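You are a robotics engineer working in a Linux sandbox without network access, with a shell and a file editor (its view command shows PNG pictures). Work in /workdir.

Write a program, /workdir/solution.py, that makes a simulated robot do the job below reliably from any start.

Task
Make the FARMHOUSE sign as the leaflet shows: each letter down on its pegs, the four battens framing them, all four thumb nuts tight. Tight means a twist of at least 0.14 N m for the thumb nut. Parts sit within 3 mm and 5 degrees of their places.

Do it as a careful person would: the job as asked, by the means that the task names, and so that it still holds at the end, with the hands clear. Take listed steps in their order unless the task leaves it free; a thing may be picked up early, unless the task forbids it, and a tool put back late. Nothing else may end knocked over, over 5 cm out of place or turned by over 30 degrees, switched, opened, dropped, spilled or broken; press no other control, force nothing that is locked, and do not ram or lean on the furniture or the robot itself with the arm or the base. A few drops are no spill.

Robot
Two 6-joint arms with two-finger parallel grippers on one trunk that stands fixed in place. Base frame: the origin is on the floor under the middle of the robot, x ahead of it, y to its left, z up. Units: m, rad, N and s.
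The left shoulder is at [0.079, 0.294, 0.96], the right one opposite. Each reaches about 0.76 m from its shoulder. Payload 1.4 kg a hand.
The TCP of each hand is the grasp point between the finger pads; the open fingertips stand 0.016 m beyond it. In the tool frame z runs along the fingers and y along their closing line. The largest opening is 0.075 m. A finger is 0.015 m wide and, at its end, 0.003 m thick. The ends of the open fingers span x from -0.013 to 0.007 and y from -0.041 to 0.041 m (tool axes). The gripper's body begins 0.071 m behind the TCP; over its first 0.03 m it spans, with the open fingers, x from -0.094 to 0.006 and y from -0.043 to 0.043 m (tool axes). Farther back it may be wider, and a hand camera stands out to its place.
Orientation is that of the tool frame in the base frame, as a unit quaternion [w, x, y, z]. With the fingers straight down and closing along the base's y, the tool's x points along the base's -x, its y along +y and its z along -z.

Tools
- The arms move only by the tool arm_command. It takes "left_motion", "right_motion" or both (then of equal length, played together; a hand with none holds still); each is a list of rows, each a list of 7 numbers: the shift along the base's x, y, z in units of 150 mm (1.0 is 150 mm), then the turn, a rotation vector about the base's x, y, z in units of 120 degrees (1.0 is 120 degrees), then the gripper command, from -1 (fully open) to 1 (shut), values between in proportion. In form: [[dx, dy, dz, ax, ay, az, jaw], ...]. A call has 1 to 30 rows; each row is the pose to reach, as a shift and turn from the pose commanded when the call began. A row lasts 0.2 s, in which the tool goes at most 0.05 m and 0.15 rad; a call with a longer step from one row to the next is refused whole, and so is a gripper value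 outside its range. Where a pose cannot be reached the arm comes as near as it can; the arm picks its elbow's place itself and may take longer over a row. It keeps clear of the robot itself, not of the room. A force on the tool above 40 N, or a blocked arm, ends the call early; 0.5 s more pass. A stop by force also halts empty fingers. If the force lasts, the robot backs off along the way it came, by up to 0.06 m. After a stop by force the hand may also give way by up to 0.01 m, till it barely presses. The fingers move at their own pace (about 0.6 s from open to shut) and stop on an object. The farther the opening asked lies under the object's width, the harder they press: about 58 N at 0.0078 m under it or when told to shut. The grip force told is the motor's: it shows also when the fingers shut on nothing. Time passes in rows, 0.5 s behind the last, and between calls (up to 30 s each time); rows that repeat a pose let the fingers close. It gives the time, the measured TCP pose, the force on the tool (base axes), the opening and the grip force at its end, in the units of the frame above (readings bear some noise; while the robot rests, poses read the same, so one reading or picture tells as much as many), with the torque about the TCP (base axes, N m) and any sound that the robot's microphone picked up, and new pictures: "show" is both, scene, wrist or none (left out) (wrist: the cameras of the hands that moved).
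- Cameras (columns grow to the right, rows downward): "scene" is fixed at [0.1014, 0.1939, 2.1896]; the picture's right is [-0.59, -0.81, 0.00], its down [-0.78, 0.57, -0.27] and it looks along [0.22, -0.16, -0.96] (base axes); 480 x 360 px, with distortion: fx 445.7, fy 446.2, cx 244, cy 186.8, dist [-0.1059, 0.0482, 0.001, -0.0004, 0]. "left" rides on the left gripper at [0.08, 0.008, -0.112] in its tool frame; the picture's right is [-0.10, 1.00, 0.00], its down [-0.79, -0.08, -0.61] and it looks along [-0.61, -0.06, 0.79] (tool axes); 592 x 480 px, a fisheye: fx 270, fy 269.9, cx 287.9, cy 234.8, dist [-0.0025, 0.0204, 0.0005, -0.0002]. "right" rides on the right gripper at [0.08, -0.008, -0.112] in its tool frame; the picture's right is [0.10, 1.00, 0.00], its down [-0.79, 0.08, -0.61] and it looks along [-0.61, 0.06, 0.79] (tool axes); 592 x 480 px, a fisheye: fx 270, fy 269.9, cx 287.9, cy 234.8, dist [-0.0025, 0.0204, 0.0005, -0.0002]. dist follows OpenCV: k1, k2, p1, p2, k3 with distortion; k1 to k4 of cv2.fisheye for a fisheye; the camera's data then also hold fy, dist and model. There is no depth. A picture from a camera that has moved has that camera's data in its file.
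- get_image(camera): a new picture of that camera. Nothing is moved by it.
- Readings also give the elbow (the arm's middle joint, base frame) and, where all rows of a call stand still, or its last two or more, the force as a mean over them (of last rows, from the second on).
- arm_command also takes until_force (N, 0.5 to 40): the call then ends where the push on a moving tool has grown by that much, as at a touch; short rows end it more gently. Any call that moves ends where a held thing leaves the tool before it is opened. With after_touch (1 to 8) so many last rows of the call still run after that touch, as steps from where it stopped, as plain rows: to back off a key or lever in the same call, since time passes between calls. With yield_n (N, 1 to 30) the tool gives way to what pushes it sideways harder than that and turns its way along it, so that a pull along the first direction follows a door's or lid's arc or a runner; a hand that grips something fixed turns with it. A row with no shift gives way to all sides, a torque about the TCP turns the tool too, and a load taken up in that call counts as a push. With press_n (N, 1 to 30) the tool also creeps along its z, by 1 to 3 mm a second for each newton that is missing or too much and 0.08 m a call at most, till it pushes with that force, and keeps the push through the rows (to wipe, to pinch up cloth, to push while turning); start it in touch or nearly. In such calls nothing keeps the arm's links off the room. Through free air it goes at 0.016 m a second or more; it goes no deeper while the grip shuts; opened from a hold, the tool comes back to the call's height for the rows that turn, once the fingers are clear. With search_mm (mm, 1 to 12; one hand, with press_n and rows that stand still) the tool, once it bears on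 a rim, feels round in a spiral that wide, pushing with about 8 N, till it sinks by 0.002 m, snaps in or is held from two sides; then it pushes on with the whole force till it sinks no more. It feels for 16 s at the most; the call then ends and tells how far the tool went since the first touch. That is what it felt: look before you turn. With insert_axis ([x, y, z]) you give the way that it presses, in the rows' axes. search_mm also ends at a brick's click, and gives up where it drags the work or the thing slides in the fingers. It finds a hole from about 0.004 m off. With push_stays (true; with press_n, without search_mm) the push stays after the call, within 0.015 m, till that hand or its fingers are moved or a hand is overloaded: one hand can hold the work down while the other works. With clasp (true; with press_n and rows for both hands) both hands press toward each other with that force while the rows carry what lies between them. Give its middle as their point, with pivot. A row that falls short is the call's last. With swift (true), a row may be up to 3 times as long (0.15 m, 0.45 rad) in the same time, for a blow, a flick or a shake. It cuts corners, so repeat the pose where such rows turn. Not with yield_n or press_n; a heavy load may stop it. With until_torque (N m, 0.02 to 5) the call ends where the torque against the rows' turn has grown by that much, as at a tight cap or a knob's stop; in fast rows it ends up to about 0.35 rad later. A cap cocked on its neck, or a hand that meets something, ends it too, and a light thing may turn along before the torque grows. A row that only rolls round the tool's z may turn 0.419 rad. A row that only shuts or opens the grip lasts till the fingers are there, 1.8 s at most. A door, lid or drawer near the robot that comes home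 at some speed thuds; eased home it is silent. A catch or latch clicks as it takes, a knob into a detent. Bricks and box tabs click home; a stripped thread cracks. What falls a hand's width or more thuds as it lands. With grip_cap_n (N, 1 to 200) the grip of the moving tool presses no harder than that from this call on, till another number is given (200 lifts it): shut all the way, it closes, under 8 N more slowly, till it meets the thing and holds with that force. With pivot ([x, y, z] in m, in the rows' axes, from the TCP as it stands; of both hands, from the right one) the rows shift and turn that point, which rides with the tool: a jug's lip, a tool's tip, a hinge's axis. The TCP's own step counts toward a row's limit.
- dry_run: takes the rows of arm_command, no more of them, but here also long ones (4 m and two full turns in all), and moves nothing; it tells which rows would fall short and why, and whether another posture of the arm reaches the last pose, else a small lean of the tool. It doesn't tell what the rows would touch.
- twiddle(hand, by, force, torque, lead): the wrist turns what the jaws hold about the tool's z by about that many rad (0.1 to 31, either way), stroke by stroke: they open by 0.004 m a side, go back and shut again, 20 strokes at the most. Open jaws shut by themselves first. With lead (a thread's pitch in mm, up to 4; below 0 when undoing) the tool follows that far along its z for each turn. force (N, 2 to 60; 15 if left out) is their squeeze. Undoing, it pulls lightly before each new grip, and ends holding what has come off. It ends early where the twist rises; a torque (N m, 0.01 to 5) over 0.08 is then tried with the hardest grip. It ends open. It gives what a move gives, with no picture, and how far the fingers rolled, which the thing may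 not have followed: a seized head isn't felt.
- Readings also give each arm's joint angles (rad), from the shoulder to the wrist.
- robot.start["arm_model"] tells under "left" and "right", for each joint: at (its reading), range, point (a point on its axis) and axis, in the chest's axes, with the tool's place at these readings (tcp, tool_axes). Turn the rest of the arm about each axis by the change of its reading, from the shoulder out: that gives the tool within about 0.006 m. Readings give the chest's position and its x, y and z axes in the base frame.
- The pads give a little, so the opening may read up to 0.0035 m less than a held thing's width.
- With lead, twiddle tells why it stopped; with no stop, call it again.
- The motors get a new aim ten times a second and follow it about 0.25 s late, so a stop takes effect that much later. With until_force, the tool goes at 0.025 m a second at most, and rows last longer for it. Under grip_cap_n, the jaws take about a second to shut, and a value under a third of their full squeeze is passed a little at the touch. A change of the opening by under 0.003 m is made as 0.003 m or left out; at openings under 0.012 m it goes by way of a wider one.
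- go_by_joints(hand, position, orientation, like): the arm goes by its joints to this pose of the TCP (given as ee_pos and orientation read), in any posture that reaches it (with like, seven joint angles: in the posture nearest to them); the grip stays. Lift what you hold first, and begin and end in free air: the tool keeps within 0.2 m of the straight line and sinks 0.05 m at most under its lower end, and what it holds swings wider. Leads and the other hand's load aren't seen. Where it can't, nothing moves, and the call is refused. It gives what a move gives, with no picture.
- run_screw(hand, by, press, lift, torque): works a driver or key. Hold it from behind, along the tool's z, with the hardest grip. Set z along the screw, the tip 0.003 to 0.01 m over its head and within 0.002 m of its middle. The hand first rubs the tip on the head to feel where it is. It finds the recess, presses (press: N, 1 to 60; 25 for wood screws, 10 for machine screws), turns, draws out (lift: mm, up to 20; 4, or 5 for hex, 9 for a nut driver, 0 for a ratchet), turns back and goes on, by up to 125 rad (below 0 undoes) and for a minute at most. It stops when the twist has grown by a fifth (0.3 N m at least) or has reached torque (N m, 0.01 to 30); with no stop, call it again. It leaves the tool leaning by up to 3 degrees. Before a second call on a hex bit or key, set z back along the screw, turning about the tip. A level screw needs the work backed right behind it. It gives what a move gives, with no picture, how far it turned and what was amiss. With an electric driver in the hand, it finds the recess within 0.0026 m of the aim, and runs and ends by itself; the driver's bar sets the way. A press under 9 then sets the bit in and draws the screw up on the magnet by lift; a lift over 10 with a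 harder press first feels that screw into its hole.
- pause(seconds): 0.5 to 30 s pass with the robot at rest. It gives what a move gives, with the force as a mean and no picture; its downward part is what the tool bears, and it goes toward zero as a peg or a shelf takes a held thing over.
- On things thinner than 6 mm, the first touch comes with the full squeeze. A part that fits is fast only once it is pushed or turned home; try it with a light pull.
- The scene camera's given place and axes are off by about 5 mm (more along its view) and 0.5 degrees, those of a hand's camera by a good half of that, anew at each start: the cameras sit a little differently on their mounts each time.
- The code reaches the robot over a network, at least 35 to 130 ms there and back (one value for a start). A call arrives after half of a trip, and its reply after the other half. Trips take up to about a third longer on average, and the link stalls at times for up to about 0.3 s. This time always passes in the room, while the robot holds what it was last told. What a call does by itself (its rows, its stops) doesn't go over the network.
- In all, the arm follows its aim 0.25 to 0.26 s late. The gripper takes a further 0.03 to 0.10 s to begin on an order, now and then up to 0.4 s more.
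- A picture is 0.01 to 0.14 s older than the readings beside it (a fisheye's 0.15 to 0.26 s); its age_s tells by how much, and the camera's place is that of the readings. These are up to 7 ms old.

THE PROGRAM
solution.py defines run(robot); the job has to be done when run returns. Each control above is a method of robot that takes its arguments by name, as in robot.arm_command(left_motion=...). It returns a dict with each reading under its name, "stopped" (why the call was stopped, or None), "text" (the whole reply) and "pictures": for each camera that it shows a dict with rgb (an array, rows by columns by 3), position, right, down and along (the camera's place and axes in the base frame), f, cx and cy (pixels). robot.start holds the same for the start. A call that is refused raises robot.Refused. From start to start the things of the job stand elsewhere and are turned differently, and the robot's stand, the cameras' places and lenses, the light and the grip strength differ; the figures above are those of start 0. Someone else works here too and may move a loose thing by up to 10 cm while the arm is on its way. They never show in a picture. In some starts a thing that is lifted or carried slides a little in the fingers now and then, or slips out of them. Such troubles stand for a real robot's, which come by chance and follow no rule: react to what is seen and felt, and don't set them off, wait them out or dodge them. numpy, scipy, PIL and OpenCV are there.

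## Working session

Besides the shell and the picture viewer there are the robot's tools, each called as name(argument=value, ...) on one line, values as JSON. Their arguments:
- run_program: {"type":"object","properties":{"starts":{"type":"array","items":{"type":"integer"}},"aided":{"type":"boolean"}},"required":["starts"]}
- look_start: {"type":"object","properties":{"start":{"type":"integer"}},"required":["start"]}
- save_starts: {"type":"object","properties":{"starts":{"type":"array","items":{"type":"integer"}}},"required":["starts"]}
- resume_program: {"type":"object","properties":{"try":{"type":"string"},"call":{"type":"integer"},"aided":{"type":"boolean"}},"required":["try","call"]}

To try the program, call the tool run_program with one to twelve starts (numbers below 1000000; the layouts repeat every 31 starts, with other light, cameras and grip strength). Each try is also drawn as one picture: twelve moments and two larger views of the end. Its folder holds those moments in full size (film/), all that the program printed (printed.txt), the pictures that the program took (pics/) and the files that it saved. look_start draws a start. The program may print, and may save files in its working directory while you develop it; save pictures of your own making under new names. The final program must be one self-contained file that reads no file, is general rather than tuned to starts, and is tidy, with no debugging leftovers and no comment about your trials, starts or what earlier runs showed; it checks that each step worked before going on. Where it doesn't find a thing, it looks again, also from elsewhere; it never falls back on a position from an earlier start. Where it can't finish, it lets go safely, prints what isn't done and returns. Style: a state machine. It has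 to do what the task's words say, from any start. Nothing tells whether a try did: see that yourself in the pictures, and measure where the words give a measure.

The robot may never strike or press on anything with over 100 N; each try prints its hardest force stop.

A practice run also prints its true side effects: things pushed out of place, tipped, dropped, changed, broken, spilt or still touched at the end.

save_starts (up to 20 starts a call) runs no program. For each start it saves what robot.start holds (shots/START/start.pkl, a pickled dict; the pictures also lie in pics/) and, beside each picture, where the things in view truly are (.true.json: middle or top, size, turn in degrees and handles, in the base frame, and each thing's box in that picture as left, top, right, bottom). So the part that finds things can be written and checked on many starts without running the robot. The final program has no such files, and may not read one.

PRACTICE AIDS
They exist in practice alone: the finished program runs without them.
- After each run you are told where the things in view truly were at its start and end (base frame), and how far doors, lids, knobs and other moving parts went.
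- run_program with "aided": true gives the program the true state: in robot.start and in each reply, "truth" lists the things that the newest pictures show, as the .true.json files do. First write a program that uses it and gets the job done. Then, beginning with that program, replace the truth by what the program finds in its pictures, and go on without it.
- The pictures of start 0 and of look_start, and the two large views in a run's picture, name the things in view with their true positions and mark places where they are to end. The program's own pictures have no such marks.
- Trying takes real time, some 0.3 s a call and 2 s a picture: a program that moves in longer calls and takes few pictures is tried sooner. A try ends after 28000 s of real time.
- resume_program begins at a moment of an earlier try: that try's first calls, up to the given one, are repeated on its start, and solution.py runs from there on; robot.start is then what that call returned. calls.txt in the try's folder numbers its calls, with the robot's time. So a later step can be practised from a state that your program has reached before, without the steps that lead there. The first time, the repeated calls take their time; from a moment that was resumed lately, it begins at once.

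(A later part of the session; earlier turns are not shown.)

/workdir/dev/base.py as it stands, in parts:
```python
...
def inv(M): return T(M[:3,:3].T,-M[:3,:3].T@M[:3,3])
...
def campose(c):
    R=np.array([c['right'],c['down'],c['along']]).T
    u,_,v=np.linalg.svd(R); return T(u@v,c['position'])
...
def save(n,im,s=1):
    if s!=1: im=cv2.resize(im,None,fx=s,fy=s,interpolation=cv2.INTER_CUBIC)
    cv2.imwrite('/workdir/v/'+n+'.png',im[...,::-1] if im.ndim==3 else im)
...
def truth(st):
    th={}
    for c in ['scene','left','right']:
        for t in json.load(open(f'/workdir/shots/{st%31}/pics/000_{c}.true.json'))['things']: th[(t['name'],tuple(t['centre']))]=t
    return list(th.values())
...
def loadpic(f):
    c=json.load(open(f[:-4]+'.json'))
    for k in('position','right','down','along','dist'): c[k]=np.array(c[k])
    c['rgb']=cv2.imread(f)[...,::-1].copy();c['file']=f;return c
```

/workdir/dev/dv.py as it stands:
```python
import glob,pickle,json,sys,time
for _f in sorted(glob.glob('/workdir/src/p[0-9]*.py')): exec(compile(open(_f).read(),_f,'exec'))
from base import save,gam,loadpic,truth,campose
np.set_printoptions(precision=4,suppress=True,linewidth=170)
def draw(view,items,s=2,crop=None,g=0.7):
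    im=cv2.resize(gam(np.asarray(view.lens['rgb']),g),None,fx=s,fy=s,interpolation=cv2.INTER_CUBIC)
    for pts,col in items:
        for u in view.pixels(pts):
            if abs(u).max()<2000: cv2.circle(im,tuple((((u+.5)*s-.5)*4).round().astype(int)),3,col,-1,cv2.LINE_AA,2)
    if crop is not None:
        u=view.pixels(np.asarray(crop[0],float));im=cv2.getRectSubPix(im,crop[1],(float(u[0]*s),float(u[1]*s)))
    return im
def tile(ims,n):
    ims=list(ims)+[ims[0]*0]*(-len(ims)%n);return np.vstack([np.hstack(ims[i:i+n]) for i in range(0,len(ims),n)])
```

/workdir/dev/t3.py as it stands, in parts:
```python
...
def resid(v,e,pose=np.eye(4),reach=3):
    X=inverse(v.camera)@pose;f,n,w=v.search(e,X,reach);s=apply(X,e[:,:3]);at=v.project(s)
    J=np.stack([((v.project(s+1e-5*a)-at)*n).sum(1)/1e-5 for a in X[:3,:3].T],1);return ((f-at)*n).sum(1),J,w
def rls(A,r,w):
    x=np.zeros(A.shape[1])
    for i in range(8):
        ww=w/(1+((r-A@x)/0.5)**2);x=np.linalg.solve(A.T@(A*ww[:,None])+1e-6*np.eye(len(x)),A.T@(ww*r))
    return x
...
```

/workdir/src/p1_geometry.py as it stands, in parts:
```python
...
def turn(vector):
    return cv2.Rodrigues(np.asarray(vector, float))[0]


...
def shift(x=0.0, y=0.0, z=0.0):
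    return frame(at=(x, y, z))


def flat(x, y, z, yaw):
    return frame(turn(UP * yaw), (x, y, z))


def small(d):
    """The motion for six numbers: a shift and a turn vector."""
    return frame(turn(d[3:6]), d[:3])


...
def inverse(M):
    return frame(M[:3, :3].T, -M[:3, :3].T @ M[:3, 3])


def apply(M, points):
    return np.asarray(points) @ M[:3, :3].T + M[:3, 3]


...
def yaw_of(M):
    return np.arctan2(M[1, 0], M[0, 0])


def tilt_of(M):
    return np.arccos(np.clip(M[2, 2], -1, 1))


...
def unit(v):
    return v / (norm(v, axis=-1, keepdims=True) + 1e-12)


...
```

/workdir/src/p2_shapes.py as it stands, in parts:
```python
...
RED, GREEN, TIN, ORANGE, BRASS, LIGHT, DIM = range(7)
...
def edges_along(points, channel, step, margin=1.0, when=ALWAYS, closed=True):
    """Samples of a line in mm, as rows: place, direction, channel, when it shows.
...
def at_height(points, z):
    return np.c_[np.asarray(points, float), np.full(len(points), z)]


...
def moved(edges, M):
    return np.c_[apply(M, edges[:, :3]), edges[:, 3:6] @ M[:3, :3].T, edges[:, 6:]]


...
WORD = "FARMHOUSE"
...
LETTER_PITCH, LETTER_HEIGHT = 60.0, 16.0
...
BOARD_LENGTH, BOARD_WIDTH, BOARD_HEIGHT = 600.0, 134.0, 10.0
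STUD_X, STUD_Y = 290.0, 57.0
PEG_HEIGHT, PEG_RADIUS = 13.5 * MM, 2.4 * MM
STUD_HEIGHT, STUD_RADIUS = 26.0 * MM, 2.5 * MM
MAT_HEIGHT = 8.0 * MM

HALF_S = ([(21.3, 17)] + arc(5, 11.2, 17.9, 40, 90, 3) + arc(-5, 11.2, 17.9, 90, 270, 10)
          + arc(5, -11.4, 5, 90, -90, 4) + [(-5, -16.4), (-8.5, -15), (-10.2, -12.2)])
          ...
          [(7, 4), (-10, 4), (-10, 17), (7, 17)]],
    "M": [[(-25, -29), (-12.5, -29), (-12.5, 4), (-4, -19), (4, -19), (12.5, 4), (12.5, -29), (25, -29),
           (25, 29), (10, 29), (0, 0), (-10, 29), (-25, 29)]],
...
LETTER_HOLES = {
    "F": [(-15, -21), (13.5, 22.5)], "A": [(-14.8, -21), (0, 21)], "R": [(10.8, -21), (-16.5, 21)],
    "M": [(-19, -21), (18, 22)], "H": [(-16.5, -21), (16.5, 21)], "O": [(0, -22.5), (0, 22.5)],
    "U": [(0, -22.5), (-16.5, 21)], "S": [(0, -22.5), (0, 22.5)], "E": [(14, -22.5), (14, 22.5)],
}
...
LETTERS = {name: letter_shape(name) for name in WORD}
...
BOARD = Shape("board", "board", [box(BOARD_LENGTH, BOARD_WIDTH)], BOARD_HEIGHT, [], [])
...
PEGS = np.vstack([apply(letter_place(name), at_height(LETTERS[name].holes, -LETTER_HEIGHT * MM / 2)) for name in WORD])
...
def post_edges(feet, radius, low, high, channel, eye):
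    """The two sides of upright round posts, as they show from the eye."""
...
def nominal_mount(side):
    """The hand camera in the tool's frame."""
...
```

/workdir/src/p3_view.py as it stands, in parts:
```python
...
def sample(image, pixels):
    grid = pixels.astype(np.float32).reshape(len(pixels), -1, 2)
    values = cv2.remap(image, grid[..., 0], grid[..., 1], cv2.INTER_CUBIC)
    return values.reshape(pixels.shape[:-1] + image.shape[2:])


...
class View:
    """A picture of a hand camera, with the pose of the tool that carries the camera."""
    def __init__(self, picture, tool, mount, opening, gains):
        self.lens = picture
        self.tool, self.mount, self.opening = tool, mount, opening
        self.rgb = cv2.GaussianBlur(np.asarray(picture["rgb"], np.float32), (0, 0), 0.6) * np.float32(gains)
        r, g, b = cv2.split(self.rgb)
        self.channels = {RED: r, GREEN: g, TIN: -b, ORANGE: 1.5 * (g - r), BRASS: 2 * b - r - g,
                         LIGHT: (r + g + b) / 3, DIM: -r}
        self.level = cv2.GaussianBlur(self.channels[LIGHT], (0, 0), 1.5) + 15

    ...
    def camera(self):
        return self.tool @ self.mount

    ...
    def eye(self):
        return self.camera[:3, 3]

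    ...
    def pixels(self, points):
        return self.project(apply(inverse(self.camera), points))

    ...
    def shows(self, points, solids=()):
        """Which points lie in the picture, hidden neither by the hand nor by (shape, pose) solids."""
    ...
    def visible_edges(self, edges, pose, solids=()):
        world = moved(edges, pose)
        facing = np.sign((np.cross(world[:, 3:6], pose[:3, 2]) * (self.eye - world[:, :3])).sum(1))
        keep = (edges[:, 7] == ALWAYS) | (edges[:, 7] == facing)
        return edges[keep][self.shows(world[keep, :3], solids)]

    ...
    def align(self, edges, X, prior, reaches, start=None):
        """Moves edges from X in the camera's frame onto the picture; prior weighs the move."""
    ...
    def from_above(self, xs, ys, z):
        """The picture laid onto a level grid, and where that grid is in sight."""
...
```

View /workdir/v/t3.png

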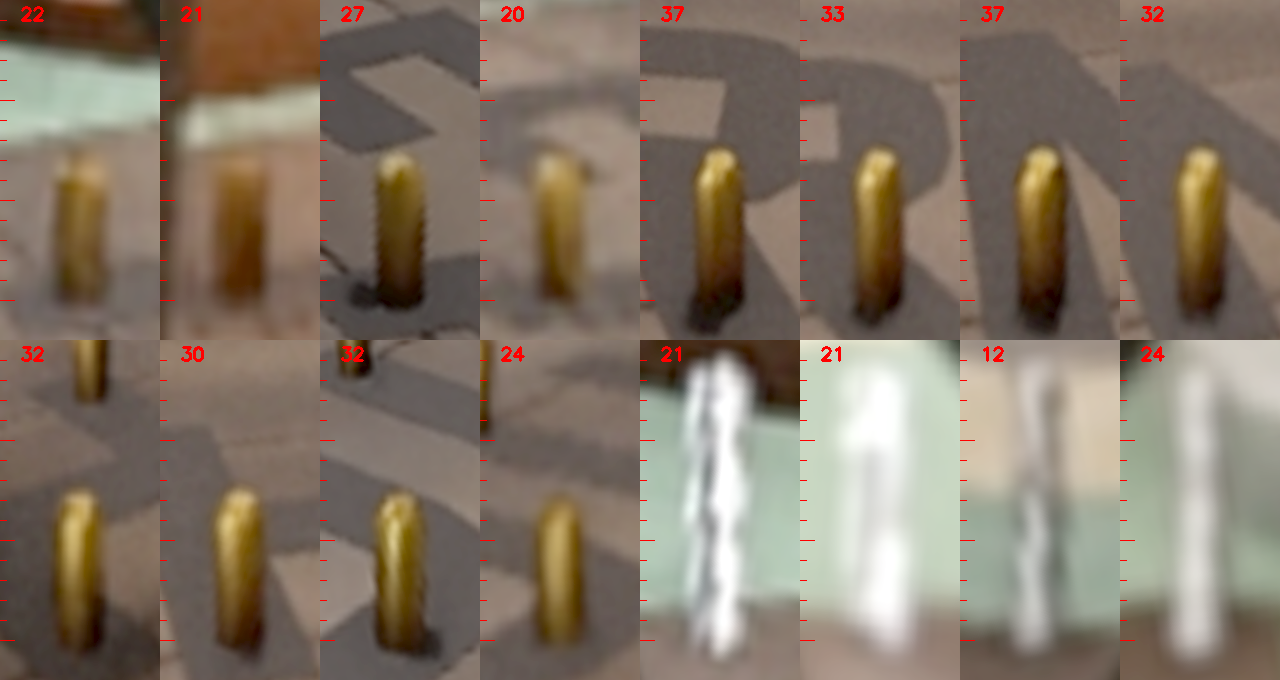

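```bash
cd /workdir/src; sed -i 's/PEG_HEIGHT, PEG_RADIUS = 13.5 \* MM/PEG_HEIGHT, PEG_RADIUS = 14.5 * MM/; s/STUD_HEIGHT, STUD_RADIUS = 26.0/STUD_HEIGHT, STUD_RADIUS = 28.0/' p2_shapes.py; cat > p4_find.py <<'E'
# ---------------------------------------------------------------- finding the parts

CELL = 2 * MM
LYING = np.array([8 * MM, 8 * MM, 8 * MM, 0.25, 0.25, 0.25])
TEMPLATES = {}


def ramp(value, low, high):
    return np.clip((value - low) / (high - low), 0, 1)


def level_grid(view, z, around, reach):
    """The picture from above on a grid of CELL, with its axes and where it is in sight."""
    steps = np.arange(-round(reach / CELL) * 2, round(reach / CELL) * 2) * CELL / 2
    rgb, seen = view.from_above(around[0] + steps, around[1] + steps, z)
    size = (len(steps) // 2,) * 2
    seen = cv2.resize(seen.astype(np.float32), size, interpolation=cv2.INTER_AREA) > 0.9
    steps = steps[::2] + CELL / 4
    return np.maximum(cv2.resize(rgb, size, interpolation=cv2.INTER_AREA), 0), seen, around[0] + steps, around[1] + steps


def templates(shape):
    """The inward directions along a shape's top outline, at every turn."""
    if shape.name not in TEMPLATES:
        edges = np.vstack([edges_along(at_height(loop, 0), TIN, 1.0, 0.0) for loop in shape.loops])
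        half = int(shape.radius / CELL) + 2
        TEMPLATES[shape.name] = []
        for yaw in np.arange(0, 180 if shape.symmetric else 360, 10) * DEG:
            turned = moved(edges, flat(0, 0, 0, yaw))
            cells = np.rint(turned[:, :2] / CELL).astype(int) + half
            image = np.zeros((2 * half + 1, 2 * half + 1, 2), np.float32)
            np.add.at(image, (cells[:, 1], cells[:, 0]), np.c_[-turned[:, 4], turned[:, 3]] / len(edges))
            TEMPLATES[shape.name].append((yaw, image))
    return TEMPLATES[shape.name]


def peaks(score, count, apart, least):
    score = score.copy()
    for _ in range(count):
        _, best, _, (column, row) = cv2.minMaxLoc(score)
        if best < least:
            return
        yield row, column
        cv2.circle(score, (column, row), apart, 0, -1)


def fit_lying(view, shape, pose, solids=()):
    """Fits a part that lies about level at a pose, or leans over an edge there."""
    pixel = norm(view.eye - pose[:3, 3]) / view.lens["f"]
    wide = float(np.clip(4 * MM / pixel, 4, 9))
    reaches = (wide, wide * 0.7, 3, 2, 2)
    best = view.fit(shape.edges, pose, LYING, reaches, solids)
    if 0.3 < best.share < 0.85:
        for angle in np.arange(0, 360, 60) * DEG:
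            leaning = pose @ small([0, 0, 0, 0.3 * np.cos(angle), 0.3 * np.sin(angle), 0])
            fit = view.fit(shape.edges, pose, LYING, reaches, solids, start=leaning)
            if fit.count > best.count + 2:
                best = fit
    return best


def find_letters(view, names, mat, around, reach, tries=2):
    """Yields (name, fit) for what looks like one of these letters, lying face up."""
    top = mat + LETTER_HEIGHT * MM - 2 * MM
    rgb, seen, xs, ys = level_grid(view, top, around, reach)
    r, g, b = cv2.split(rgb + 10)
    tin = ramp(b / g, 0.88, 1.0) * ramp(r / g, 0.82, 0.94) * ramp(r / g, 1.45, 1.25) * ramp(b, 35, 70) * seen
    image = cv2.GaussianBlur(np.log(b) + 0.5 * tin.astype(np.float32), (0, 0), 0.8)
    slope = np.dstack([cv2.Sobel(image, -1, 1, 0), cv2.Sobel(image, -1, 0, 1)]) / 8
    slope *= cv2.erode(seen.astype(np.uint8), np.ones((3, 3)))[..., None] / (norm(slope, axis=2, keepdims=True) + 0.05)
    likely = cv2.blur(tin, (21, 21)) > 0.12
    if not likely.any():
        return
    left, upper, width, height = cv2.boundingRect(likely.astype(np.uint8))
    for name in names:
        shape = LETTERS[name]
        half = len(templates(shape)[0][1]) // 2
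        window = np.pad(slope, ((half, half), (half, half), (0, 0)))[upper:upper + height + 2 * half,
                                                                    left:left + width + 2 * half]
        scores = np.array([cv2.matchTemplate(window, image, cv2.TM_CCORR) for _, image in templates(shape)])
        scores *= likely[upper:upper + height, left:left + width]
        for row, column in peaks(scores.max(0), tries, 12, 0.28):
            yaw = templates(shape)[scores[:, row, column].argmax()][0]
            pose = flat(xs[left + column], ys[upper + row], top - shape.height / 2, yaw)
            fit = fit_lying(view, shape, pose)
            fit.score = scores[:, row, column].max()
            if fit.share > 0.6 and fit.count > 0.45 * len(shape.edges):
                yield name, fit


E
cd ../dev; cat > t4.py <<'E'
from dv import *
V=[(d,View(c,t,m,o,[1,1,1])) for d,c,t,m,o in pickle.load(open('views.pkl','rb'))]
out=[]
for d0 in sorted(set(d for d,v in V)):
    vs=[(i,v) for i,(d,v) in enumerate(V) if d==d0]
    cols=[]
    for i,v in vs:
        p=at_height(samples,-.01) if 0 else at_height([(x,y) for x in np.arange(-.3,.3,.02) for y in(-.08,.078)],-.01);p=p[v.shows(p)]
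        if len(p): cols.append(sample(v.rgb,v.pixels(p)[:,None])[:,0])
    c=np.vstack(cols);c=np.median(c/c[:,1:2],0);gains=np.array([.8,1,.89])/c;print(d0,gains)
    for i,v in vs[::(3 if d0=='005_start0' else 1)]:
        v=View(v.lens,v.tool,v.mount,v.opening,gains);t=time.time()
        F=list(find_letters(v,WORD,-0.01,v.eye[:2]+unit(v.camera[:2,2])*0.06,min(.3,v.eye[2]*1.5)))
        F.sort(key=lambda a:-a[1].share);keep=[];rej=[]
        for n,f in F:
            (keep if all(norm(f.pose[:2,3]-g.pose[:2,3])>.03 and n!=m for m,g in keep) else rej).append((n,f))
        print(i,'%.2f %.1fs'%(v.eye[2],time.time()-t),' '.join('%s:%.2f/%.2f,z%.0f,t%.0f'%(n,f.share,f.score,f.pose[2,3]*1000+2,tilt_of(f.pose)/DEG) for n,f in keep),'| rej',' '.join('%s%.2f'%(n,f.share) for n,f in rej[:2]))
        out+=[(i,n,f.pose,f.share,gains) for n,f in keep]
pickle.dump(out,open('letters.pkl','wb'))
E
python t4.py | grep -v 's  |'
```

```text
005_start0 [1.0164 1.     0.9962]
0 0.19 2.1s M:0.99/0.54,z-0,t1 R:0.91/0.80,z-1,t0 F:0.67/0.61,z-1,t4 | rej F0.68
3 0.18 2.0s R:0.90/0.79,z-1,t0 F:0.78/0.60,z1,t13 | rej F0.72 E0.64
6 0.18 2.0s F:0.99/0.64,z-0,t18 R:0.91/0.79,z-1,t0 | rej F0.70
9 0.18 2.1s R:0.90/0.79,z-1,t0 F:0.72/0.55,z2,t13 | rej F0.69
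12 0.18 2.1s M:1.00/0.35,z-1,t2 R:0.90/0.80,z-1,t0 | rej F0.68 U0.62
15 0.18 2.0s M:1.00/0.38,z-0,t1 R:0.89/0.79,z-1,t0 | rej F0.70
006_start15 [0.8766 1.     1.1014]
28 0.19 1.9s H:1.00/0.58,z-1,t1 M:0.98/0.54,z-2,t0 | rej R0.70 F0.64
29 0.18 3.5s R:0.99/0.76,z-1,t1 A:0.93/0.78,z-1,t1 | rej F0.63
30 0.19 2.2s H:0.99/0.77,z-0,t1 M:0.94/0.65,z-4,t1 F:0.91/0.73,z-2,t1 | rej H0.67 M0.64
31 0.11 1.3s S:1.00/0.79,z-2,t2 M:0.99/0.61,z-1,t0 | rej O0.74 E0.61
32 0.09 1.2s M:0.96/0.60,z-1,t1 H:0.95/0.59,z-1,t1 | rej F0.63 H0.61
36 0.20 1.8s H:1.00/0.40,z-2,t1 M:0.97/0.45,z-4,t1 | rej F0.73
37 0.19 3.6s O:1.00/0.63,z-1,t0 E:0.96/0.80,z-1,t1 | rej F0.85 U0.74
38 0.20 2.3s H:1.00/0.57,z-1,t0 O:0.99/0.76,z-1,t0 S:0.97/0.87,z2,t3 M:0.96/0.73,z-3,t1 | rej O0.70 U0.70
39 0.12 1.5s F:1.00/0.78,z-0,t1 H:1.00/0.74,z0,t0 | rej F0.78 U0.66
40 0.10 1.3s F:1.00/0.54,z-1,t1 H:0.99/0.85,z-0,t0 M:0.99/0.45,z-0,t1 | rej E0.62
006_start17 [0.9438 1.     1.0575]
42 0.11 0.9s A:0.94/0.28,z-3,t24 | rej 
45 0.18 3.5s F:1.00/0.68,z-0,t0 R:1.00/0.81,z-2,t0 | rej E0.85 R0.74
46 0.19 2.3s F:1.00/0.85,z-0,t1 O:1.00/0.82,z-3,t1 H:0.96/0.76,z-1,t1 M:0.95/0.75,z-0,t1 | rej U0.74 S0.72
47 0.10 1.2s O:0.99/0.84,z-0,t0 | rej U0.67 S0.66
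48 0.08 1.1s M:0.99/0.65,z-0,t1 O:0.76/0.75,z-1,t1 | rej 
49 0.08 1.0s O:1.00/0.46,z-1,t1 M:0.95/0.69,z-1,t1 | rej U0.70
50 0.09 1.2s H:0.87/0.61,z-1,t1 M:0.85/0.75,z-0,t0 | rej F0.72
54 0.20 1.5s O:1.00/0.42,z-2,t1 M:0.99/0.39,z-2,t1 | rej A0.70
55 0.18 3.4s U:1.00/0.83,z-2,t1 E:1.00/0.83,z-1,t1 S:0.93/0.82,z-1,t0 | rej F0.86 O0.77
56 0.20 2.3s O:1.00/0.87,z-2,t0 M:0.92/0.76,z-1,t0 | rej S0.75 U0.74
57 0.11 1.4s F:1.00/0.80,z-1,t0 H:1.00/0.79,z0,t0 | rej F0.61 H0.61
58 0.09 1.3s M:1.00/0.45,z-0,t0 H:1.00/0.77,z-0,t0 | rej 
59 0.10 1.2s M:1.00/0.56,z-0,t0 H:1.00/0.62,z-1,t0 | rej M0.65
60 0.10 1.3s M:1.00/0.80,z-0,t0 O:1.00/0.49,z0,t2 H:0.99/0.44,z-1,t0 | rej F0.63
006_start2 [0.989  1.     1.0263]
21 0.20 1.8s M:1.00/0.48,z-4,t1 | rej 
22 0.19 3.6s F:1.00/0.74,z-3,t1 R:1.00/0.84,z-1,t1 A:0.98/0.67,z-0,t0 | rej E0.81 R0.69
23 0.20 2.4s S:1.00/0.53,z-5,t3 M:0.99/0.74,z-3,t1 H:0.84/0.75,z-2,t1 | rej H0.67 F0.66
24 0.19 2.0s M:1.00/0.43,z-4,t1 E:1.00/0.80,z-1,t0 | rej F0.85 M0.64
25 0.19 3.6s U:1.00/0.83,z-3,t1 O:0.98/0.53,z-1,t0 | rej O0.73 S0.73
26 0.20 3.7s S:1.00/0.86,z2,t3 M:0.99/0.72,z-2,t1 O:0.98/0.53,z0,t1 H:0.93/0.68,z-1,t0 A:0.61/0.49,z-3,t8 | rej F0.71 O0.70
27 0.12 1.3s H:0.96/0.64,z-0,t0 | rej F0.81 U0.67
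006_start24 [0.8429 1.     1.1403]
61 0.12 1.3s U:0.99/0.39,z1,t26 | rej M0.96 R0.92
62 0.20 2.1s R:0.78/0.71,z-3,t0 | rej 
63 0.19 3.6s F:1.00/0.83,z-1,t0 A:1.00/0.49,z0,t1 | rej E0.64 H0.63
64 0.20 2.3s A:1.00/0.77,z-1,t0 S:0.98/0.52,z-4,t2 H:0.96/0.74,z-1,t0 M:0.92/0.75,z-3,t1 | rej H0.67 F0.66
65 0.12 1.4s H:1.00/0.64,z-2,t1 M:0.98/0.31,z-1,t0 | rej F0.77 U0.69
70 0.18 3.5s E:1.00/0.56,z-1,t1 O:0.92/0.84,z-2,t1 U:0.74/0.79,z-2,t0 | rej F0.99 U0.73
71 0.20 2.1s S:1.00/0.86,z0,t2 E:1.00/0.81,z-2,t1 H:0.99/0.64,z-2,t1 M:0.93/0.77,z-1,t0 | rej F0.86 O0.73
72 0.11 1.3s H:1.00/0.79,z0,t0 A:0.68/0.64,z-1,t0 | rej 
73 0.10 1.3s M:0.97/0.61,z-0,t1 H:0.78/0.68,z-0,t0 | rej 
74 0.12 1.3s H:1.00/0.75,z-1,t0 | rej M0.68 O0.67
75 0.10 1.1s M:0.96/0.75,z-1,t1 S:0.82/0.59,z0,t2 | rej H0.61
007_start18 [0.9043 1.     1.1191]
76 0.19 1.8s F:1.00/0.72,z0,t1 | rej E0.87 R0.61
78 0.19 1.1s H:1.00/0.47,z-1,t0 | rej F0.96 U0.80
79 0.19 1.1s S:1.00/0.41,z-1,t2 M:0.99/0.63,z-2,t0 | rej E0.61
80 0.19 1.4s F:1.00/0.67,z-1,t0 | rej E0.95
82 0.17 1.4s H:0.95/0.78,z-2,t0 M:0.92/0.72,z-2,t0 | rej F0.63 E0.61
83 0.17 1.5s F:1.00/0.82,z-2,t1 H:0.89/0.67,z-1,t0 | rej F0.65 U0.60
84 0.23 3.6s R:0.88/0.58,z-3,t0 U:0.62/0.34,z-0,t4 | rej A0.61 F0.61
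85 0.24 3.8s F:1.00/0.83,z-2,t1 A:0.99/0.78,z-2,t0 R:0.94/0.78,z-3,t1 | rej E0.70 F0.67
86 0.20 2.4s F:0.99/0.53,z-1,t1 | rej E0.96
87 0.18 2.1s A:1.00/0.45,z-2,t1 U:0.61/0.39,z-1,t3 | rej 
88 0.18 1.5s A:1.00/0.45,z-2,t1 U:0.62/0.40,z-1,t3 | rej 
89 0.18 1.4s A:1.00/0.45,z-2,t1 U:0.62/0.39,z-2,t3 | rej 
90 0.18 1.2s O:1.00/0.87,z-2,t1 U:1.00/0.48,z-1,t0 S:1.00/0.67,z-3,t1 | rej U0.72 S0.70
91 0.18 1.9s U:1.00/0.82,z-1,t0 | rej O0.73
92 0.18 1.6s S:0.97/0.46,z-0,t3 M:0.96/0.36,z-4,t1 | rej 
93 0.18 1.3s H:1.00/0.52,z-4,t1 M:0.98/0.64,z-2,t0 | rej F0.90 U0.78
96 0.17 1.7s S:0.97/0.84,z0,t1 O:0.93/0.61,z-3,t1 M:0.86/0.63,z-1,t0 | rej O0.70 U0.65
97 0.17 2.1s O:1.00/0.82,z-1,t1 M:0.92/0.74,z-1,t1 S:0.91/0.84,z1,t2 | rej U0.70 S0.67
98 0.16 1.7s S:0.95/0.72,z-1,t2 O:0.89/0.83,z-1,t0 | rej U0.74 O0.67
99 0.21 2.4s U:1.00/0.83,z-2,t0 E:0.73/0.52,z-1,t20 | rej O0.73 H0.61
100 0.23 3.6s O:1.00/0.85,z-2,t1 U:1.00/0.80,z-2,t1 F:0.72/0.48,z1,t16 | rej O0.73 E0.72
101 0.14 1.3s O:1.00/0.84,z-2,t1 S:0.99/0.77,z-2,t2 | rej S0.72 U0.72
102 0.18 1.6s M:0.99/0.78,z-0,t0 H:0.94/0.61,z-1,t2 S:0.93/0.79,z-0,t5 | rej U0.71 O0.64
103 0.17 1.5s O:1.00/0.86,z1,t1 S:0.97/0.89,z0,t5 | rej O0.67 U0.67/workdir/src/p3_view.py:115: RuntimeWarning: divide by zero encountered in divide
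  contrast = b / sample(self.level, found[:, None])[:, 0]
/workdir/src/p3_view.py:115: RuntimeWarning: invalid value encountered in divide
  contrast = b / sample(self.level, found[:, None])[:, 0]
```

```bash
cd /workdir/dev; cat > t5.py <<'E'
from dv import *
V=pickle.load(open('views.pkl','rb'));L=pickle.load(open('letters.pkl','rb'));ims=[]
for i,n in((0,'F'),(0,'R'),(3,'F'),(48,'O'),(62,'R'),(70,'U'),(73,'H'),(75,'S'),(23,'H'),(99,'E'),(50,'M'),(102,'S')):
    _,_,P,sh,g=[l for l in L if l[0]==i and l[1]==n][0];d,c,t,m,o=V[i];v=View(c,t,m,o,g)
    e=v.visible_edges(LETTERS[n].edges,P);ims.append(draw(v,[(apply(P,e[:,:3]),(255,0,0))],2 if v.eye[2]<.14 else 3,(P[:3,3],(340,300))))
save('t5',tile(ims,4))
E
python t5.py
```

```text
(no output)
```

View /workdir/v/t5.png

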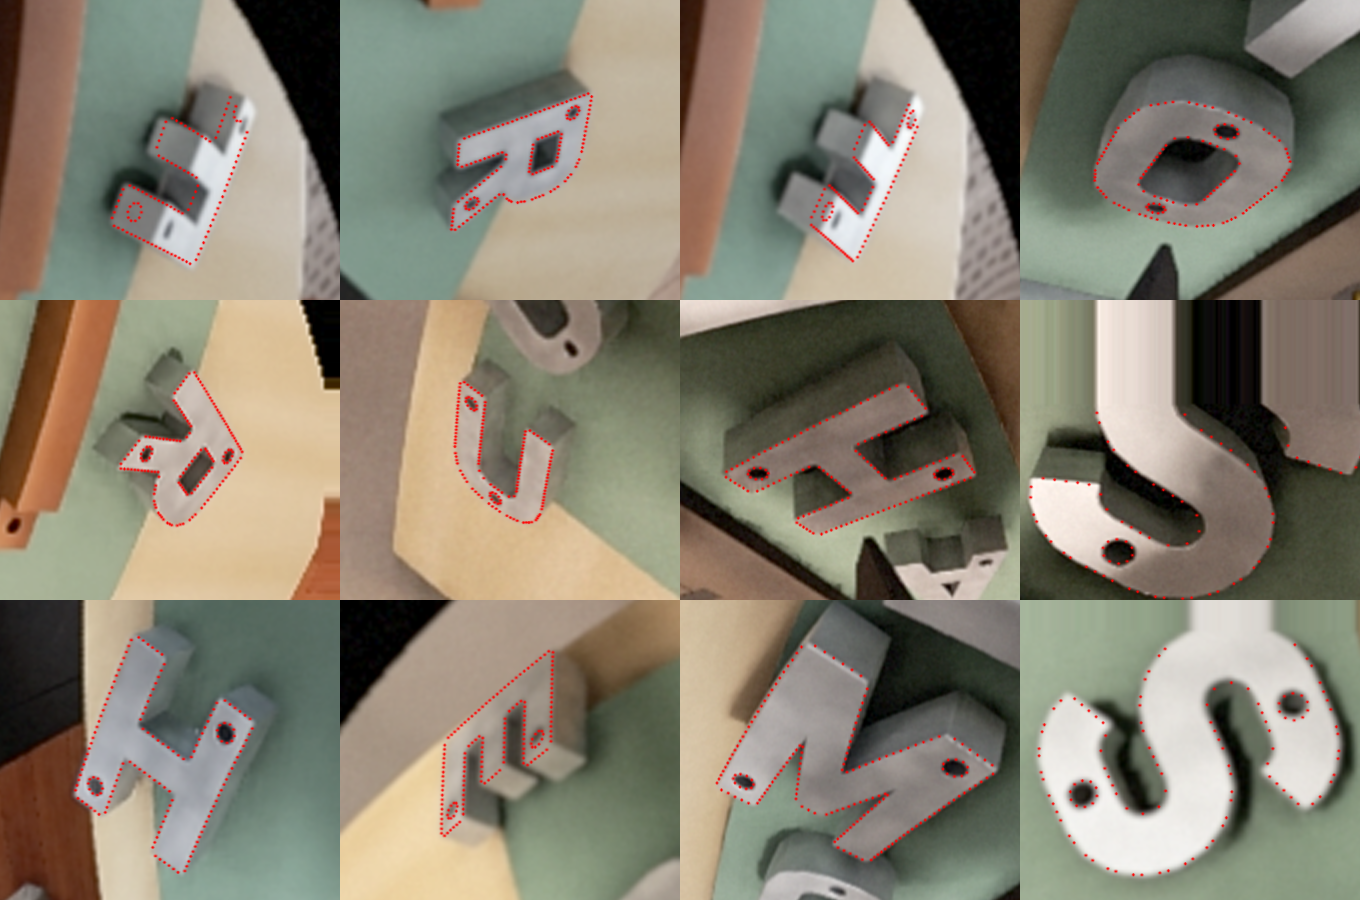

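```bash
cd /workdir/src; sed -i 's/TIN: -b, ORANGE/TIN: 1.5 * g - 2 * b - 0.5 * r, ORANGE/; s/contrast = b \/ sample(self.level, found\[:, None\])\[:, 0\]/contrast = b \/ np.maximum(sample(self.level, found[:, None])[:, 0], 15)/' p3_view.py; cd ../dev; cat > t6.py <<'E'
from dv import *
from t3 import resid,rls
V=pickle.load(open('views.pkl','rb'));L=pickle.load(open('letters.pkl','rb'))
for n in WORD:
    S=LETTERS[n];A=[];R=[];W=[];sh=[];rms=[]
    loops=[np.array(l,float)*MM for l in S.loops];verts=np.vstack(loops);nv=len(verts)
    seg=[];k=0
    for l in loops: seg+=[(k+i,k+(i+1)%len(l)) for i in range(len(l))];k+=len(l)
    for i,m,P,share,g in L:
        if m!=n or share<0.8 or tilt_of(P)>6*DEG: continue
        d,c,t,mo,o=V[i];v=View(c,t,mo,o,g)
        if norm(v.eye-P[:3,3])>0.22: continue
        P0=flat(P[0,3],P[1,3],-0.0025,yaw_of(P));f=v.fit(S.edges,P0,[.005,.005,.0003,.002,.002,.1],(3,2,2))
        if f.count<0.7*len(S.edges): continue
        e=v.visible_edges(S.edges,f.pose);r,J,w=resid(v,e,f.pose,2.5);a=np.zeros((len(e),2*nv+6));sh.append(f.share);rms.append(np.median(abs(r)))
        for j,p in enumerate(e[:,:2]):
            dh=norm(S.holes-p,axis=1)
            if dh.min()<3.1*MM:
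                h=dh.argmin();a[j,2*nv+2*h:2*nv+2*h+2]=J[j,:2];a[j,-2]=J[j,:2]@unit(p-S.holes[h])
            else:
                ds=[(lambda s:(norm(verts[x]+s*(verts[y]-verts[x])-p),s,x,y))(np.clip((p-verts[x])@(verts[y]-verts[x])/norm(verts[y]-verts[x])**2,0,1)) for x,y in seg];_,s,x,y=min(ds)
                a[j,2*x:2*x+2]=J[j,:2]*(1-s);a[j,2*y:2*y+2]=J[j,:2]*s
        A.append(a);R.append(r-np.median(r));W.append(w)
    if not A: print(n,'none');continue
    reg=np.eye(2*nv+6)*1000
    x=rls(np.vstack(A+[reg]),np.concatenate(R+[np.zeros(len(reg))]),np.concatenate(W+[np.ones(len(reg))]))*1000
    print(n,len(A),np.mean(sh).round(2),np.mean(rms).round(2),'holes',(S.holes.ravel()*1000+x[2*nv:2*nv+4]).round(1),'dia',round(6+2*x[-2],1),'max',abs(x[:2*nv]).max().round(2))
    if n=='S': h=nv//2;y=verts*1000+x[:2*nv].reshape(-1,2);print(((y[:h]-y[h:])/2).round(1).tolist(),((y[:h]+y[h:])/2).std(0))
    elif abs(x[:2*nv]).max()>0.45: print([(tuple((verts[j]*1000).round(1).tolist()),x[2*j:2*j+2].round(1).tolist()) for j in range(nv) if abs(x[2*j:2*j+2]).max()>0.4])
E
sed -i 's/^V=\[/if __name__=="__main__": V=[/' t3.py; python t6.py
```

```text
F 5 1.0 0.14 holes [-15.  -21.   13.6  22.5] dia 5.9 max 0.14
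A none
R none
M 11 0.98 0.23 holes [-18.8 -21.1  18.   22. ] dia 5.9 max 1.11
[((-12.5, 4.0), [-0.0, 1.1]), ((12.5, 4.0), [0.0, 0.9])]
H 12 0.99 0.15 holes [-16.6 -21.1  16.5  21. ] dia 5.9 max 0.08
O 6 1.0 0.14 holes [  0.  -22.6   0.   22.5] dia 5.9 max 0.21
U none
S 6 0.92 0.32 holes [  0.1 -22.5   0.   22.6] dia 5.9 max 0.87
[[22.2, 16.8], [19.0, 22.7], [14.8, 26.2], [10.2, 28.3], [5.0, 28.9], [-5.0, 28.8], [-10.6, 28.1], [-15.6, 25.7], [-19.6, 21.8], [-22.2, 16.8], [-23.0, 11.2], [-22.1, 5.6], [-19.5, 0.5], [-15.6, -3.2], [-10.5, -5.7], [-5.0, -6.3], [5.1, -6.2], [8.9, -7.4], [10.8, -11.4], [8.7, -15.3], [5.1, -16.3], [-5.1, -16.3], [-8.7, -15.3], [-10.9, -11.5]] [0.0326 0.0525]
E 1 1.0 0.26 holes [ 13.7 -22.3  13.5  22.5] dia 5.8 max 0.17
```

```bash
cd /workdir/src; python - <<'E'
s=open('p2_shapes.py').read()
a=s.index('HALF_S = ');b=s.index('BOWL = ')
s=s[:a]+'''HALF_S = [(22.2, 16.8), (19, 22.7), (14.8, 26.2), (10.2, 28.3), (5, 29), (-5, 29), (-10.6, 28.1), (-15.6, 25.7),
          (-19.6, 21.8), (-22.2, 16.8), (-23, 11.2), (-22.1, 5.6), (-19.5, 0.5), (-15.6, -3.2), (-10.5, -5.7),
          (-5, -6.3), (5.1, -6.2), (8.9, -7.4), (10.8, -11.4), (8.7, -15.3), (5.1, -16.3), (-5.1, -16.3),
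          (-8.7, -15.3), (-10.9, -11.5)]
'''+s[b:]
s=s.replace('(-12.5, 4), (-4, -19), (4, -19), (12.5, 4)','(-12.5, 5), (-4, -19), (4, -19), (12.5, 5)')
s=s.replace('"A": [(-14.8, -21), (0, 21)], "R": [(10.8, -21), (-16.5, 21)]','"A": [(-15, -21), (0, 21)], "R": [(11, -21), (-16.5, 21.5)]').replace('"M": [(-19, -21), (18, 22)]','"M": [(-18.8, -21), (18, 22)]').replace('"E": [(14, -22.5), (14, 22.5)]','"E": [(13.5, -22.5), (13.5, 22.5)]')
open('p2_shapes.py','w').write(s)
E
cat >> p4_find.py <<'E'
def board_edges(view, board, solids=()):
    """The board's edges in sight, in the frame of the tool."""
    eye = apply(inverse(board), view.eye)
    edges = np.vstack([BOARD.edges, post_edges(PEGS, PEG_RADIUS, 4 * MM, 11 * MM, BRASS, eye)])
    return moved(view.visible_edges(edges, board, solids), inverse(view.tool) @ board)


def fit_board(view, board, doubt, reaches, solids=()):
    """Fits the tool's pose to the board; doubt is the covariance of that pose in the tool's axes."""
    to_camera = inverse(view.mount)
    fit = view.align(board_edges(view, board, solids), to_camera, np.linalg.inv(doubt), reaches)
    fit.pose = view.tool @ inverse(view.mount @ fit.pose)
    return fit


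def find_board(view, height):
    """The board's pose from its dark shape and its print, or None."""
    cell = 4 * MM
    along, across = np.arange(-0.6, 0.6, cell), np.arange(-0.3, 0.3, cell)
    middle = view.eye[:2] * [1, 0] + [0.15, 0]
    inner = round(BOARD_LENGTH * MM / cell), round(BOARD_WIDTH * MM / cell)
    rgb, seen = view.from_above(middle[0] + across, middle[1] + along, height)
    green = np.maximum(rgb[..., 1], 1)
    dark = ((ramp(green / np.percentile(green[seen], 70), 0.75, 0.5) - 0.5) * seen).astype(np.float32)
    guesses = []
    for yaw in np.arange(-12, 13, 2) * DEG:
        spin = cv2.getRotationMatrix2D((len(across) / 2, len(along) / 2), yaw / DEG, 1)
        turned = cv2.warpAffine(dark, spin, dark.shape[::-1])
        score = (2 * cv2.boxFilter(turned, -1, inner[::-1], normalize=False)
                 - cv2.boxFilter(turned, -1, (inner[1] + 8, inner[0] + 16), normalize=False))
        _, best, _, (column, row) = cv2.minMaxLoc(score)
        at = middle + turn(UP * yaw)[:2, :2] @ [across[column], along[row]]
        guesses.append((best, flat(*at, height, yaw - np.pi / 2)))
    guess = max(guesses, key=lambda entry: entry[0])[1]
    rim = BOARD.edges[BOARD.edges[:, 6] == GREEN]
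    loose = np.array([0.03, 0.03, 0.03, 0.1, 0.1, 0.1])
    guess = view.fit(rim, guess, loose, (30, 20, 12, 6, 3)).pose
    fits = [view.fit(BOARD.edges, guess @ shift(slide * MM), loose, (10, 7, 4, 2, 2))
            for slide in (0, 12, -12, 24, -24, 36, -36, 48, -48, 60, -60)]
    best = max(fits, key=lambda fit: fit.count)
    return best.pose if best.share > 0.65 and best.count > 300 else None


def colour_gains(view, board):
    """Gains that give the mat beside the board its usual colour, or None."""
    spots = [(x, y) for x in np.arange(-0.3, 0.3, 0.01) for y in (-0.085, -0.078, 0.078)]
    spots = apply(board, at_height(spots, -BOARD_HEIGHT * MM))
    spots = spots[view.shows(spots)]
    if len(spots) < 30:
        return None
    colours = sample(view.rgb, view.pixels(spots)[:, None])[:, 0] + 1
    return np.array([0.8, 1, 0.89]) / np.median(colours / colours[:, 1:2], axis=0)


E
cd ../dev; cat > t7.py <<'E'
from dv import *
bad=[]
for st in range(31):
  lb=min([t['centre'] for t in truth(st) if t['name']=='long batten']);o=[]
  for h in SIDES:
    c=loadpic(f'../shots/{st}/pics/000_{h}.png');m=nominal_mount(h);v=View(c,campose(c)@inverse(m),m,0.075,[1,1,1]);t=time.time()
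    B=find_board(v,0.748)
    if B is None: o.append('NONE');bad.append(cv2.resize(c['rgb'],None,fx=.5,fy=.5))
    else:
        f=v.fit(BOARD.edges,B,[.01]*3+[.1]*3,(2,2));o.append('%s t%.0f %.2f %d'%(((B[:3,3]-[lb[0]-.102,lb[1],.748])*1000).round(),tilt_of(B)/DEG,f.share,f.count))
  print(st,*o,round(time.time()-t,1))
if bad: save('t7',tile(bad[:15],5))
E
python t7.py
```

```text
0 [-27. -11.  -3.] t3 0.98 1028 [ -6. -26.  -7.] t1 0.97 899 0.3
1 NONE [ -8. -17.   4.] t1 0.94 891 0.3
2 NONE [-10.  -8.  -2.] t1 0.97 1006 0.3
3 [-53. -61.  -7.] t2 0.95 815 [-59. -82.  -4.] t1 0.95 829 0.2
4 NONE [ 2. -3.  7.] t2 0.95 910 0.3
5 NONE NONE 0.3
6 NONE [-6. -4.  2.] t1 0.96 867 0.2
7 [ -1. -18.   6.] t2 0.95 937 [ 4. -5.  4.] t2 0.99 940 0.3
8 [  5. -26.  15.] t3 0.96 723 [ -8. -15.  -6.] t2 0.98 944 0.3
9 [-70.   8.  -7.] t2 0.98 867 [-61.  11.  -9.] t2 0.96 691 0.2
10 NONE [4. 2. 8.] t3 0.97 1006 0.3
11 NONE [-18. -19.  -4.] t4 0.98 985 0.3
12 NONE [-2. -6.  4.] t4 0.97 905 0.3
13 [-71.  21. -15.] t4 0.96 851 [-60.  11.  -1.] t2 0.98 913 0.2
14 NONE [ -7. -22.  -8.] t2 0.98 991 0.3
15 [14. -4.  3.] t1 0.97 1008 [ -9. -16.  -7.] t2 0.98 995 0.3
16 NONE [ 15. -29.  -9.] t2 0.98 979 0.3
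17 NONE NONE 0.2
18 NONE [  1. -10.   1.] t0 0.95 996 0.3
19 NONE [-11.   3.   2.] t3 0.96 1014 0.3
20 NONE NONE 0.3
21 NONE [-3. -7. -1.] t0 0.97 962 0.3
22 [ -5. -19.   7.] t2 0.96 1015 NONE 0.2
23 NONE [ -3. -17.  -0.] t1 0.92 489 0.2
24 NONE NONE 0.2
25 NONE [-11. -34. -10.] t3 0.97 837 0.2
26 NONE [-13. -14.  -8.] t2 0.97 1010 0.3
27 NONE [-1. -3.  3.] t2 0.95 817 0.2
28 [ -1. -16.  -1.] t2 0.98 991 [ 3. -8. -4.] t1 0.98 982 0.3
29 NONE [-2. -1.  5.] t2 0.92 826 0.3
30 NONE [19.  2. 13.] t5 0.96 927 0.3
```

View /workdir/v/t7.png

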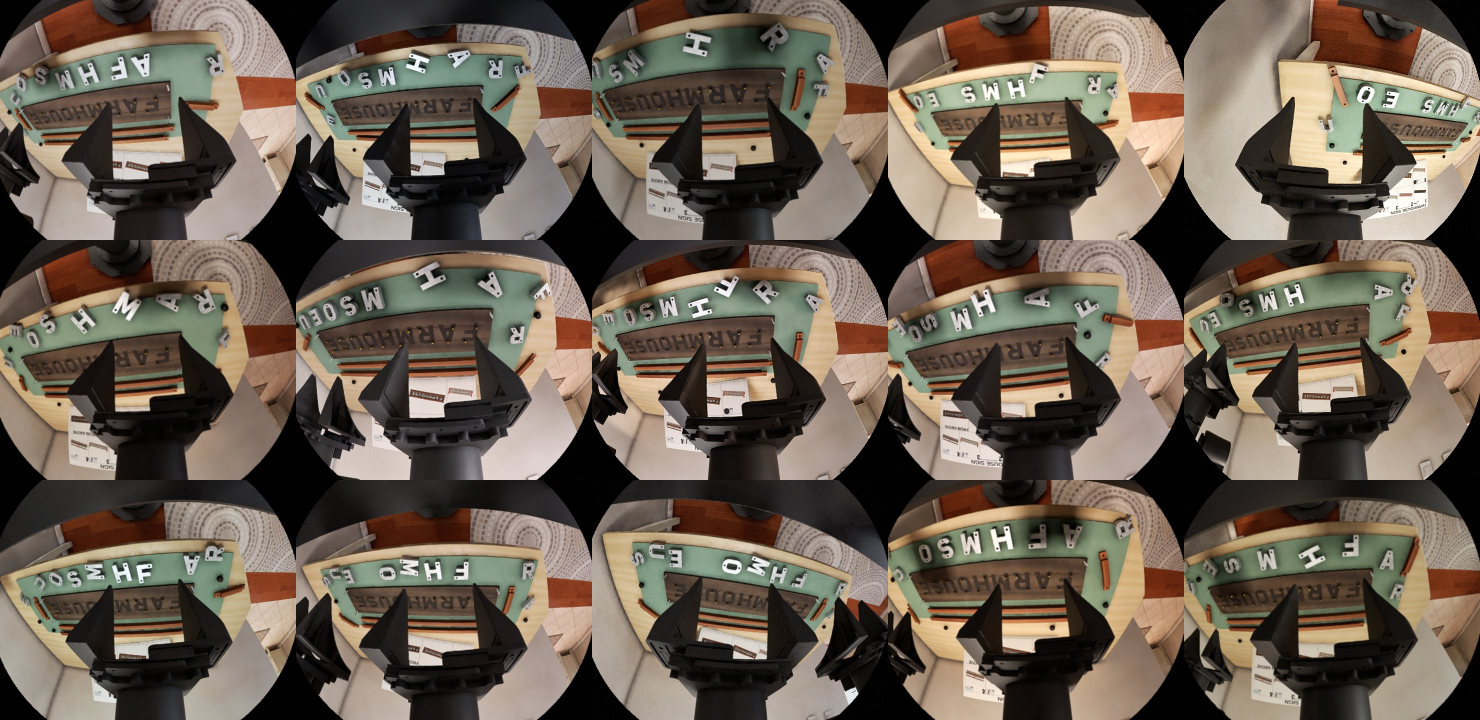

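```bash
cd /workdir/src; python - <<'E'
s=open('p4_find.py').read()
a=s.index('def find_board(');b=s.index('def colour_gains')
s=s[:a]+'''def find_board(view, height):
    """The board's pose from its dark shape on the mat and its print, or None."""
    cell = 4 * MM
    along, across = np.arange(-0.6, 0.6, cell), np.arange(-0.3, 0.3, cell)
    middle = np.array([view.eye[0] + 0.15, 0])
    width, length = round(BOARD_WIDTH * MM / cell), round(BOARD_LENGTH * MM / cell)
    rgb, seen = view.from_above(middle[0] + across, middle[1] + along, height)
    r, g, _ = cv2.split(np.maximum(rgb, 1))
    dark = (ramp(g / np.percentile(g[seen], 70), 0.75, 0.5) * ramp(r / g, 1.9, 1.6) - 0.5) * seen
    maps = np.dstack([dark, ramp(r / g, 1.1, 1.0) * ramp(g, 40, 70) * seen]).astype(np.float32)
    yaws, scores = np.arange(-12, 13, 2) * DEG, []
    for yaw in yaws:
        spin = cv2.getRotationMatrix2D((len(across) / 2, len(along) / 2), yaw / DEG, 1)
        turned = cv2.warpAffine(maps, spin, dark.shape[::-1])
        inner = cv2.boxFilter(turned, -1, (width, length), normalize=False)
        ring = cv2.boxFilter(turned, -1, (width + 8, length + 16), normalize=False) - inner
        scores.append(inner[..., 0] - inner[..., 1] + ring[..., 1] - ring[..., 0])
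    scores = np.array(scores)
    rim = BOARD.edges[BOARD.edges[:, 6] == GREEN]
    loose = np.array([0.03, 0.03, 0.03, 0.1, 0.1, 0.1])
    for row, column in peaks(scores.max(0), 3, width // 2, 1):
        yaw = yaws[scores[:, row, column].argmax()]
        guess = flat(*(middle + turn(UP * yaw)[:2, :2] @ [across[column], along[row]]), height, yaw - np.pi / 2)
        guess = view.fit(rim, guess, loose, (30, 20, 12, 6, 3)).pose
        for slide in (0, 12, -12, 24, -24, 36, -36, 48, -48, 60, -60):
            fit = view.fit(BOARD.edges, guess @ shift(slide * MM), loose, (10, 7, 4, 2, 2))
            if fit.share > 0.8 and fit.count > 300:
                return fit.pose
    return None


'''+s[b:]
open('p4_find.py','w').write(s)
E
cd ../dev; python t7.py | grep NONE; python t7.py | awk '{print $(NF-2)}' | sort | head -3
```

```text
1 NONE [ -8. -17.   4.] t1 0.94 891 0.0
2 NONE [-10.  -8.  -2.] t1 0.97 1006 0.1
5 NONE NONE 0.7
6 NONE [-6. -4.  2.] t1 0.96 867 0.1
10 NONE [4. 2. 8.] t3 0.97 1006 0.1
11 NONE [-18. -19.  -4.] t4 0.98 985 0.1
12 NONE [-2. -6.  4.] t4 0.97 905 0.1
14 NONE [ -7. -22.  -8.] t2 0.98 991 0.1
16 NONE [ 15. -29.  -9.] t2 0.98 979 0.1
17 NONE NONE 0.6
18 NONE [  1. -10.   1.] t0 0.95 996 0.1
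19 NONE [-11.   3.   2.] t3 0.96 1014 0.1
20 NONE NONE 0.7
21 NONE [-3. -7. -1.] t0 0.97 963 0.1
22 [ -5. -19.   7.] t2 0.96 1015 NONE 0.6
23 NONE [ -3. -17.  -0.] t1 0.92 489 0.0
24 NONE NONE 0.7
25 NONE [-11. -34. -10.] t3 0.97 838 0.1
26 NONE [-13. -14.  -8.] t2 0.97 1010 0.1
27 NONE [-1. -3.  3.] t2 0.95 817 0.1
29 NONE [-2. -1.  5.] t2 0.92 825 0.1
0.92
0.92
0.94
```

```bash
cd /workdir/dev; cat > t8.py <<'E'
from dv import *
ims=[]
for st,h in((1,'left'),(2,'left'),(6,'left'),(22,'right')):
    c=loadpic(f'../shots/{st}/pics/000_{h}.png');m=nominal_mount(h);v=View(c,campose(c)@inverse(m),m,0.075,[1,1,1])
    rec=[];f0=v.fit
    def fit(e,p,*a,**k):
        f=f0(e,p,*a,**k);rec.append((p,f));return f
    v.fit=fit;find_board(v,0.748);print([(round(f.share,2),f.count) for p,f in rec[:12]],rec[0][0][:3,3],rec[0][1].pose[:3,3])
    rim=BOARD.edges[BOARD.edges[:,6]==GREEN][:,:3]
    ims.append(draw(v,[(apply(rec[0][0],rim),(255,0,0)),(apply(rec[0][1].pose,rim),(0,0,255))],1)[:300])
save('t8',tile(ims,2))
E
python t8.py
```

```text
[(np.float64(0.66), 220), (np.float64(0.42), 410), (np.float64(0.37), 360), (np.float64(0.44), 432), (np.float64(0.39), 383), (np.float64(0.41), 394), (np.float64(0.35), 347), (np.float64(0.48), 458), (np.float64(0.36), 345), (np.float64(0.46), 440), (np.float64(0.39), 385), (np.float64(0.36), 331)] [ 0.4552 -0.092   0.748 ] [ 0.4464 -0.1275  0.7797]
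[(np.float64(0.71), 218), (np.float64(0.42), 399), (np.float64(0.27), 255), (np.float64(0.43), 402), (np.float64(0.39), 375), (np.float64(0.37), 331), (np.float64(0.31), 302), (np.float64(0.44), 394), (np.float64(0.35), 339), (np.float64(0.4), 365), (np.float64(0.35), 341), (np.float64(0.33), 298)] [ 0.4157 -0.0952  0.748 ] [ 0.3992 -0.1131  0.7886]
[(np.float64(0.66), 212), (np.float64(0.4), 369), (np.float64(0.38), 349), (np.float64(0.39), 357), (np.float64(0.39), 353), (np.float64(0.44), 384), (np.float64(0.36), 325), (np.float64(0.41), 358), (np.float64(0.35), 320), (np.float64(0.38), 330), (np.float64(0.35), 325), (np.float64(0.4), 352)] [ 0.482  -0.1406  0.748 ] [ 0.4647 -0.1403  0.7845]
[(np.float64(0.97), 204), (np.float64(0.43), 272), (np.float64(0.45), 296), (np.float64(0.44), 265), (np.float64(0.4), 274), (np.float64(0.43), 248), (np.float64(0.44), 313), (np.float64(0.46), 260), (np.float64(0.4), 289), (np.float64(0.45), 247), (np.float64(0.38), 283), (np.float64(0.45), 226)] [ 0.331  -0.0617  0.748 ] [ 0.3322 -0.0805  0.793 ]
```

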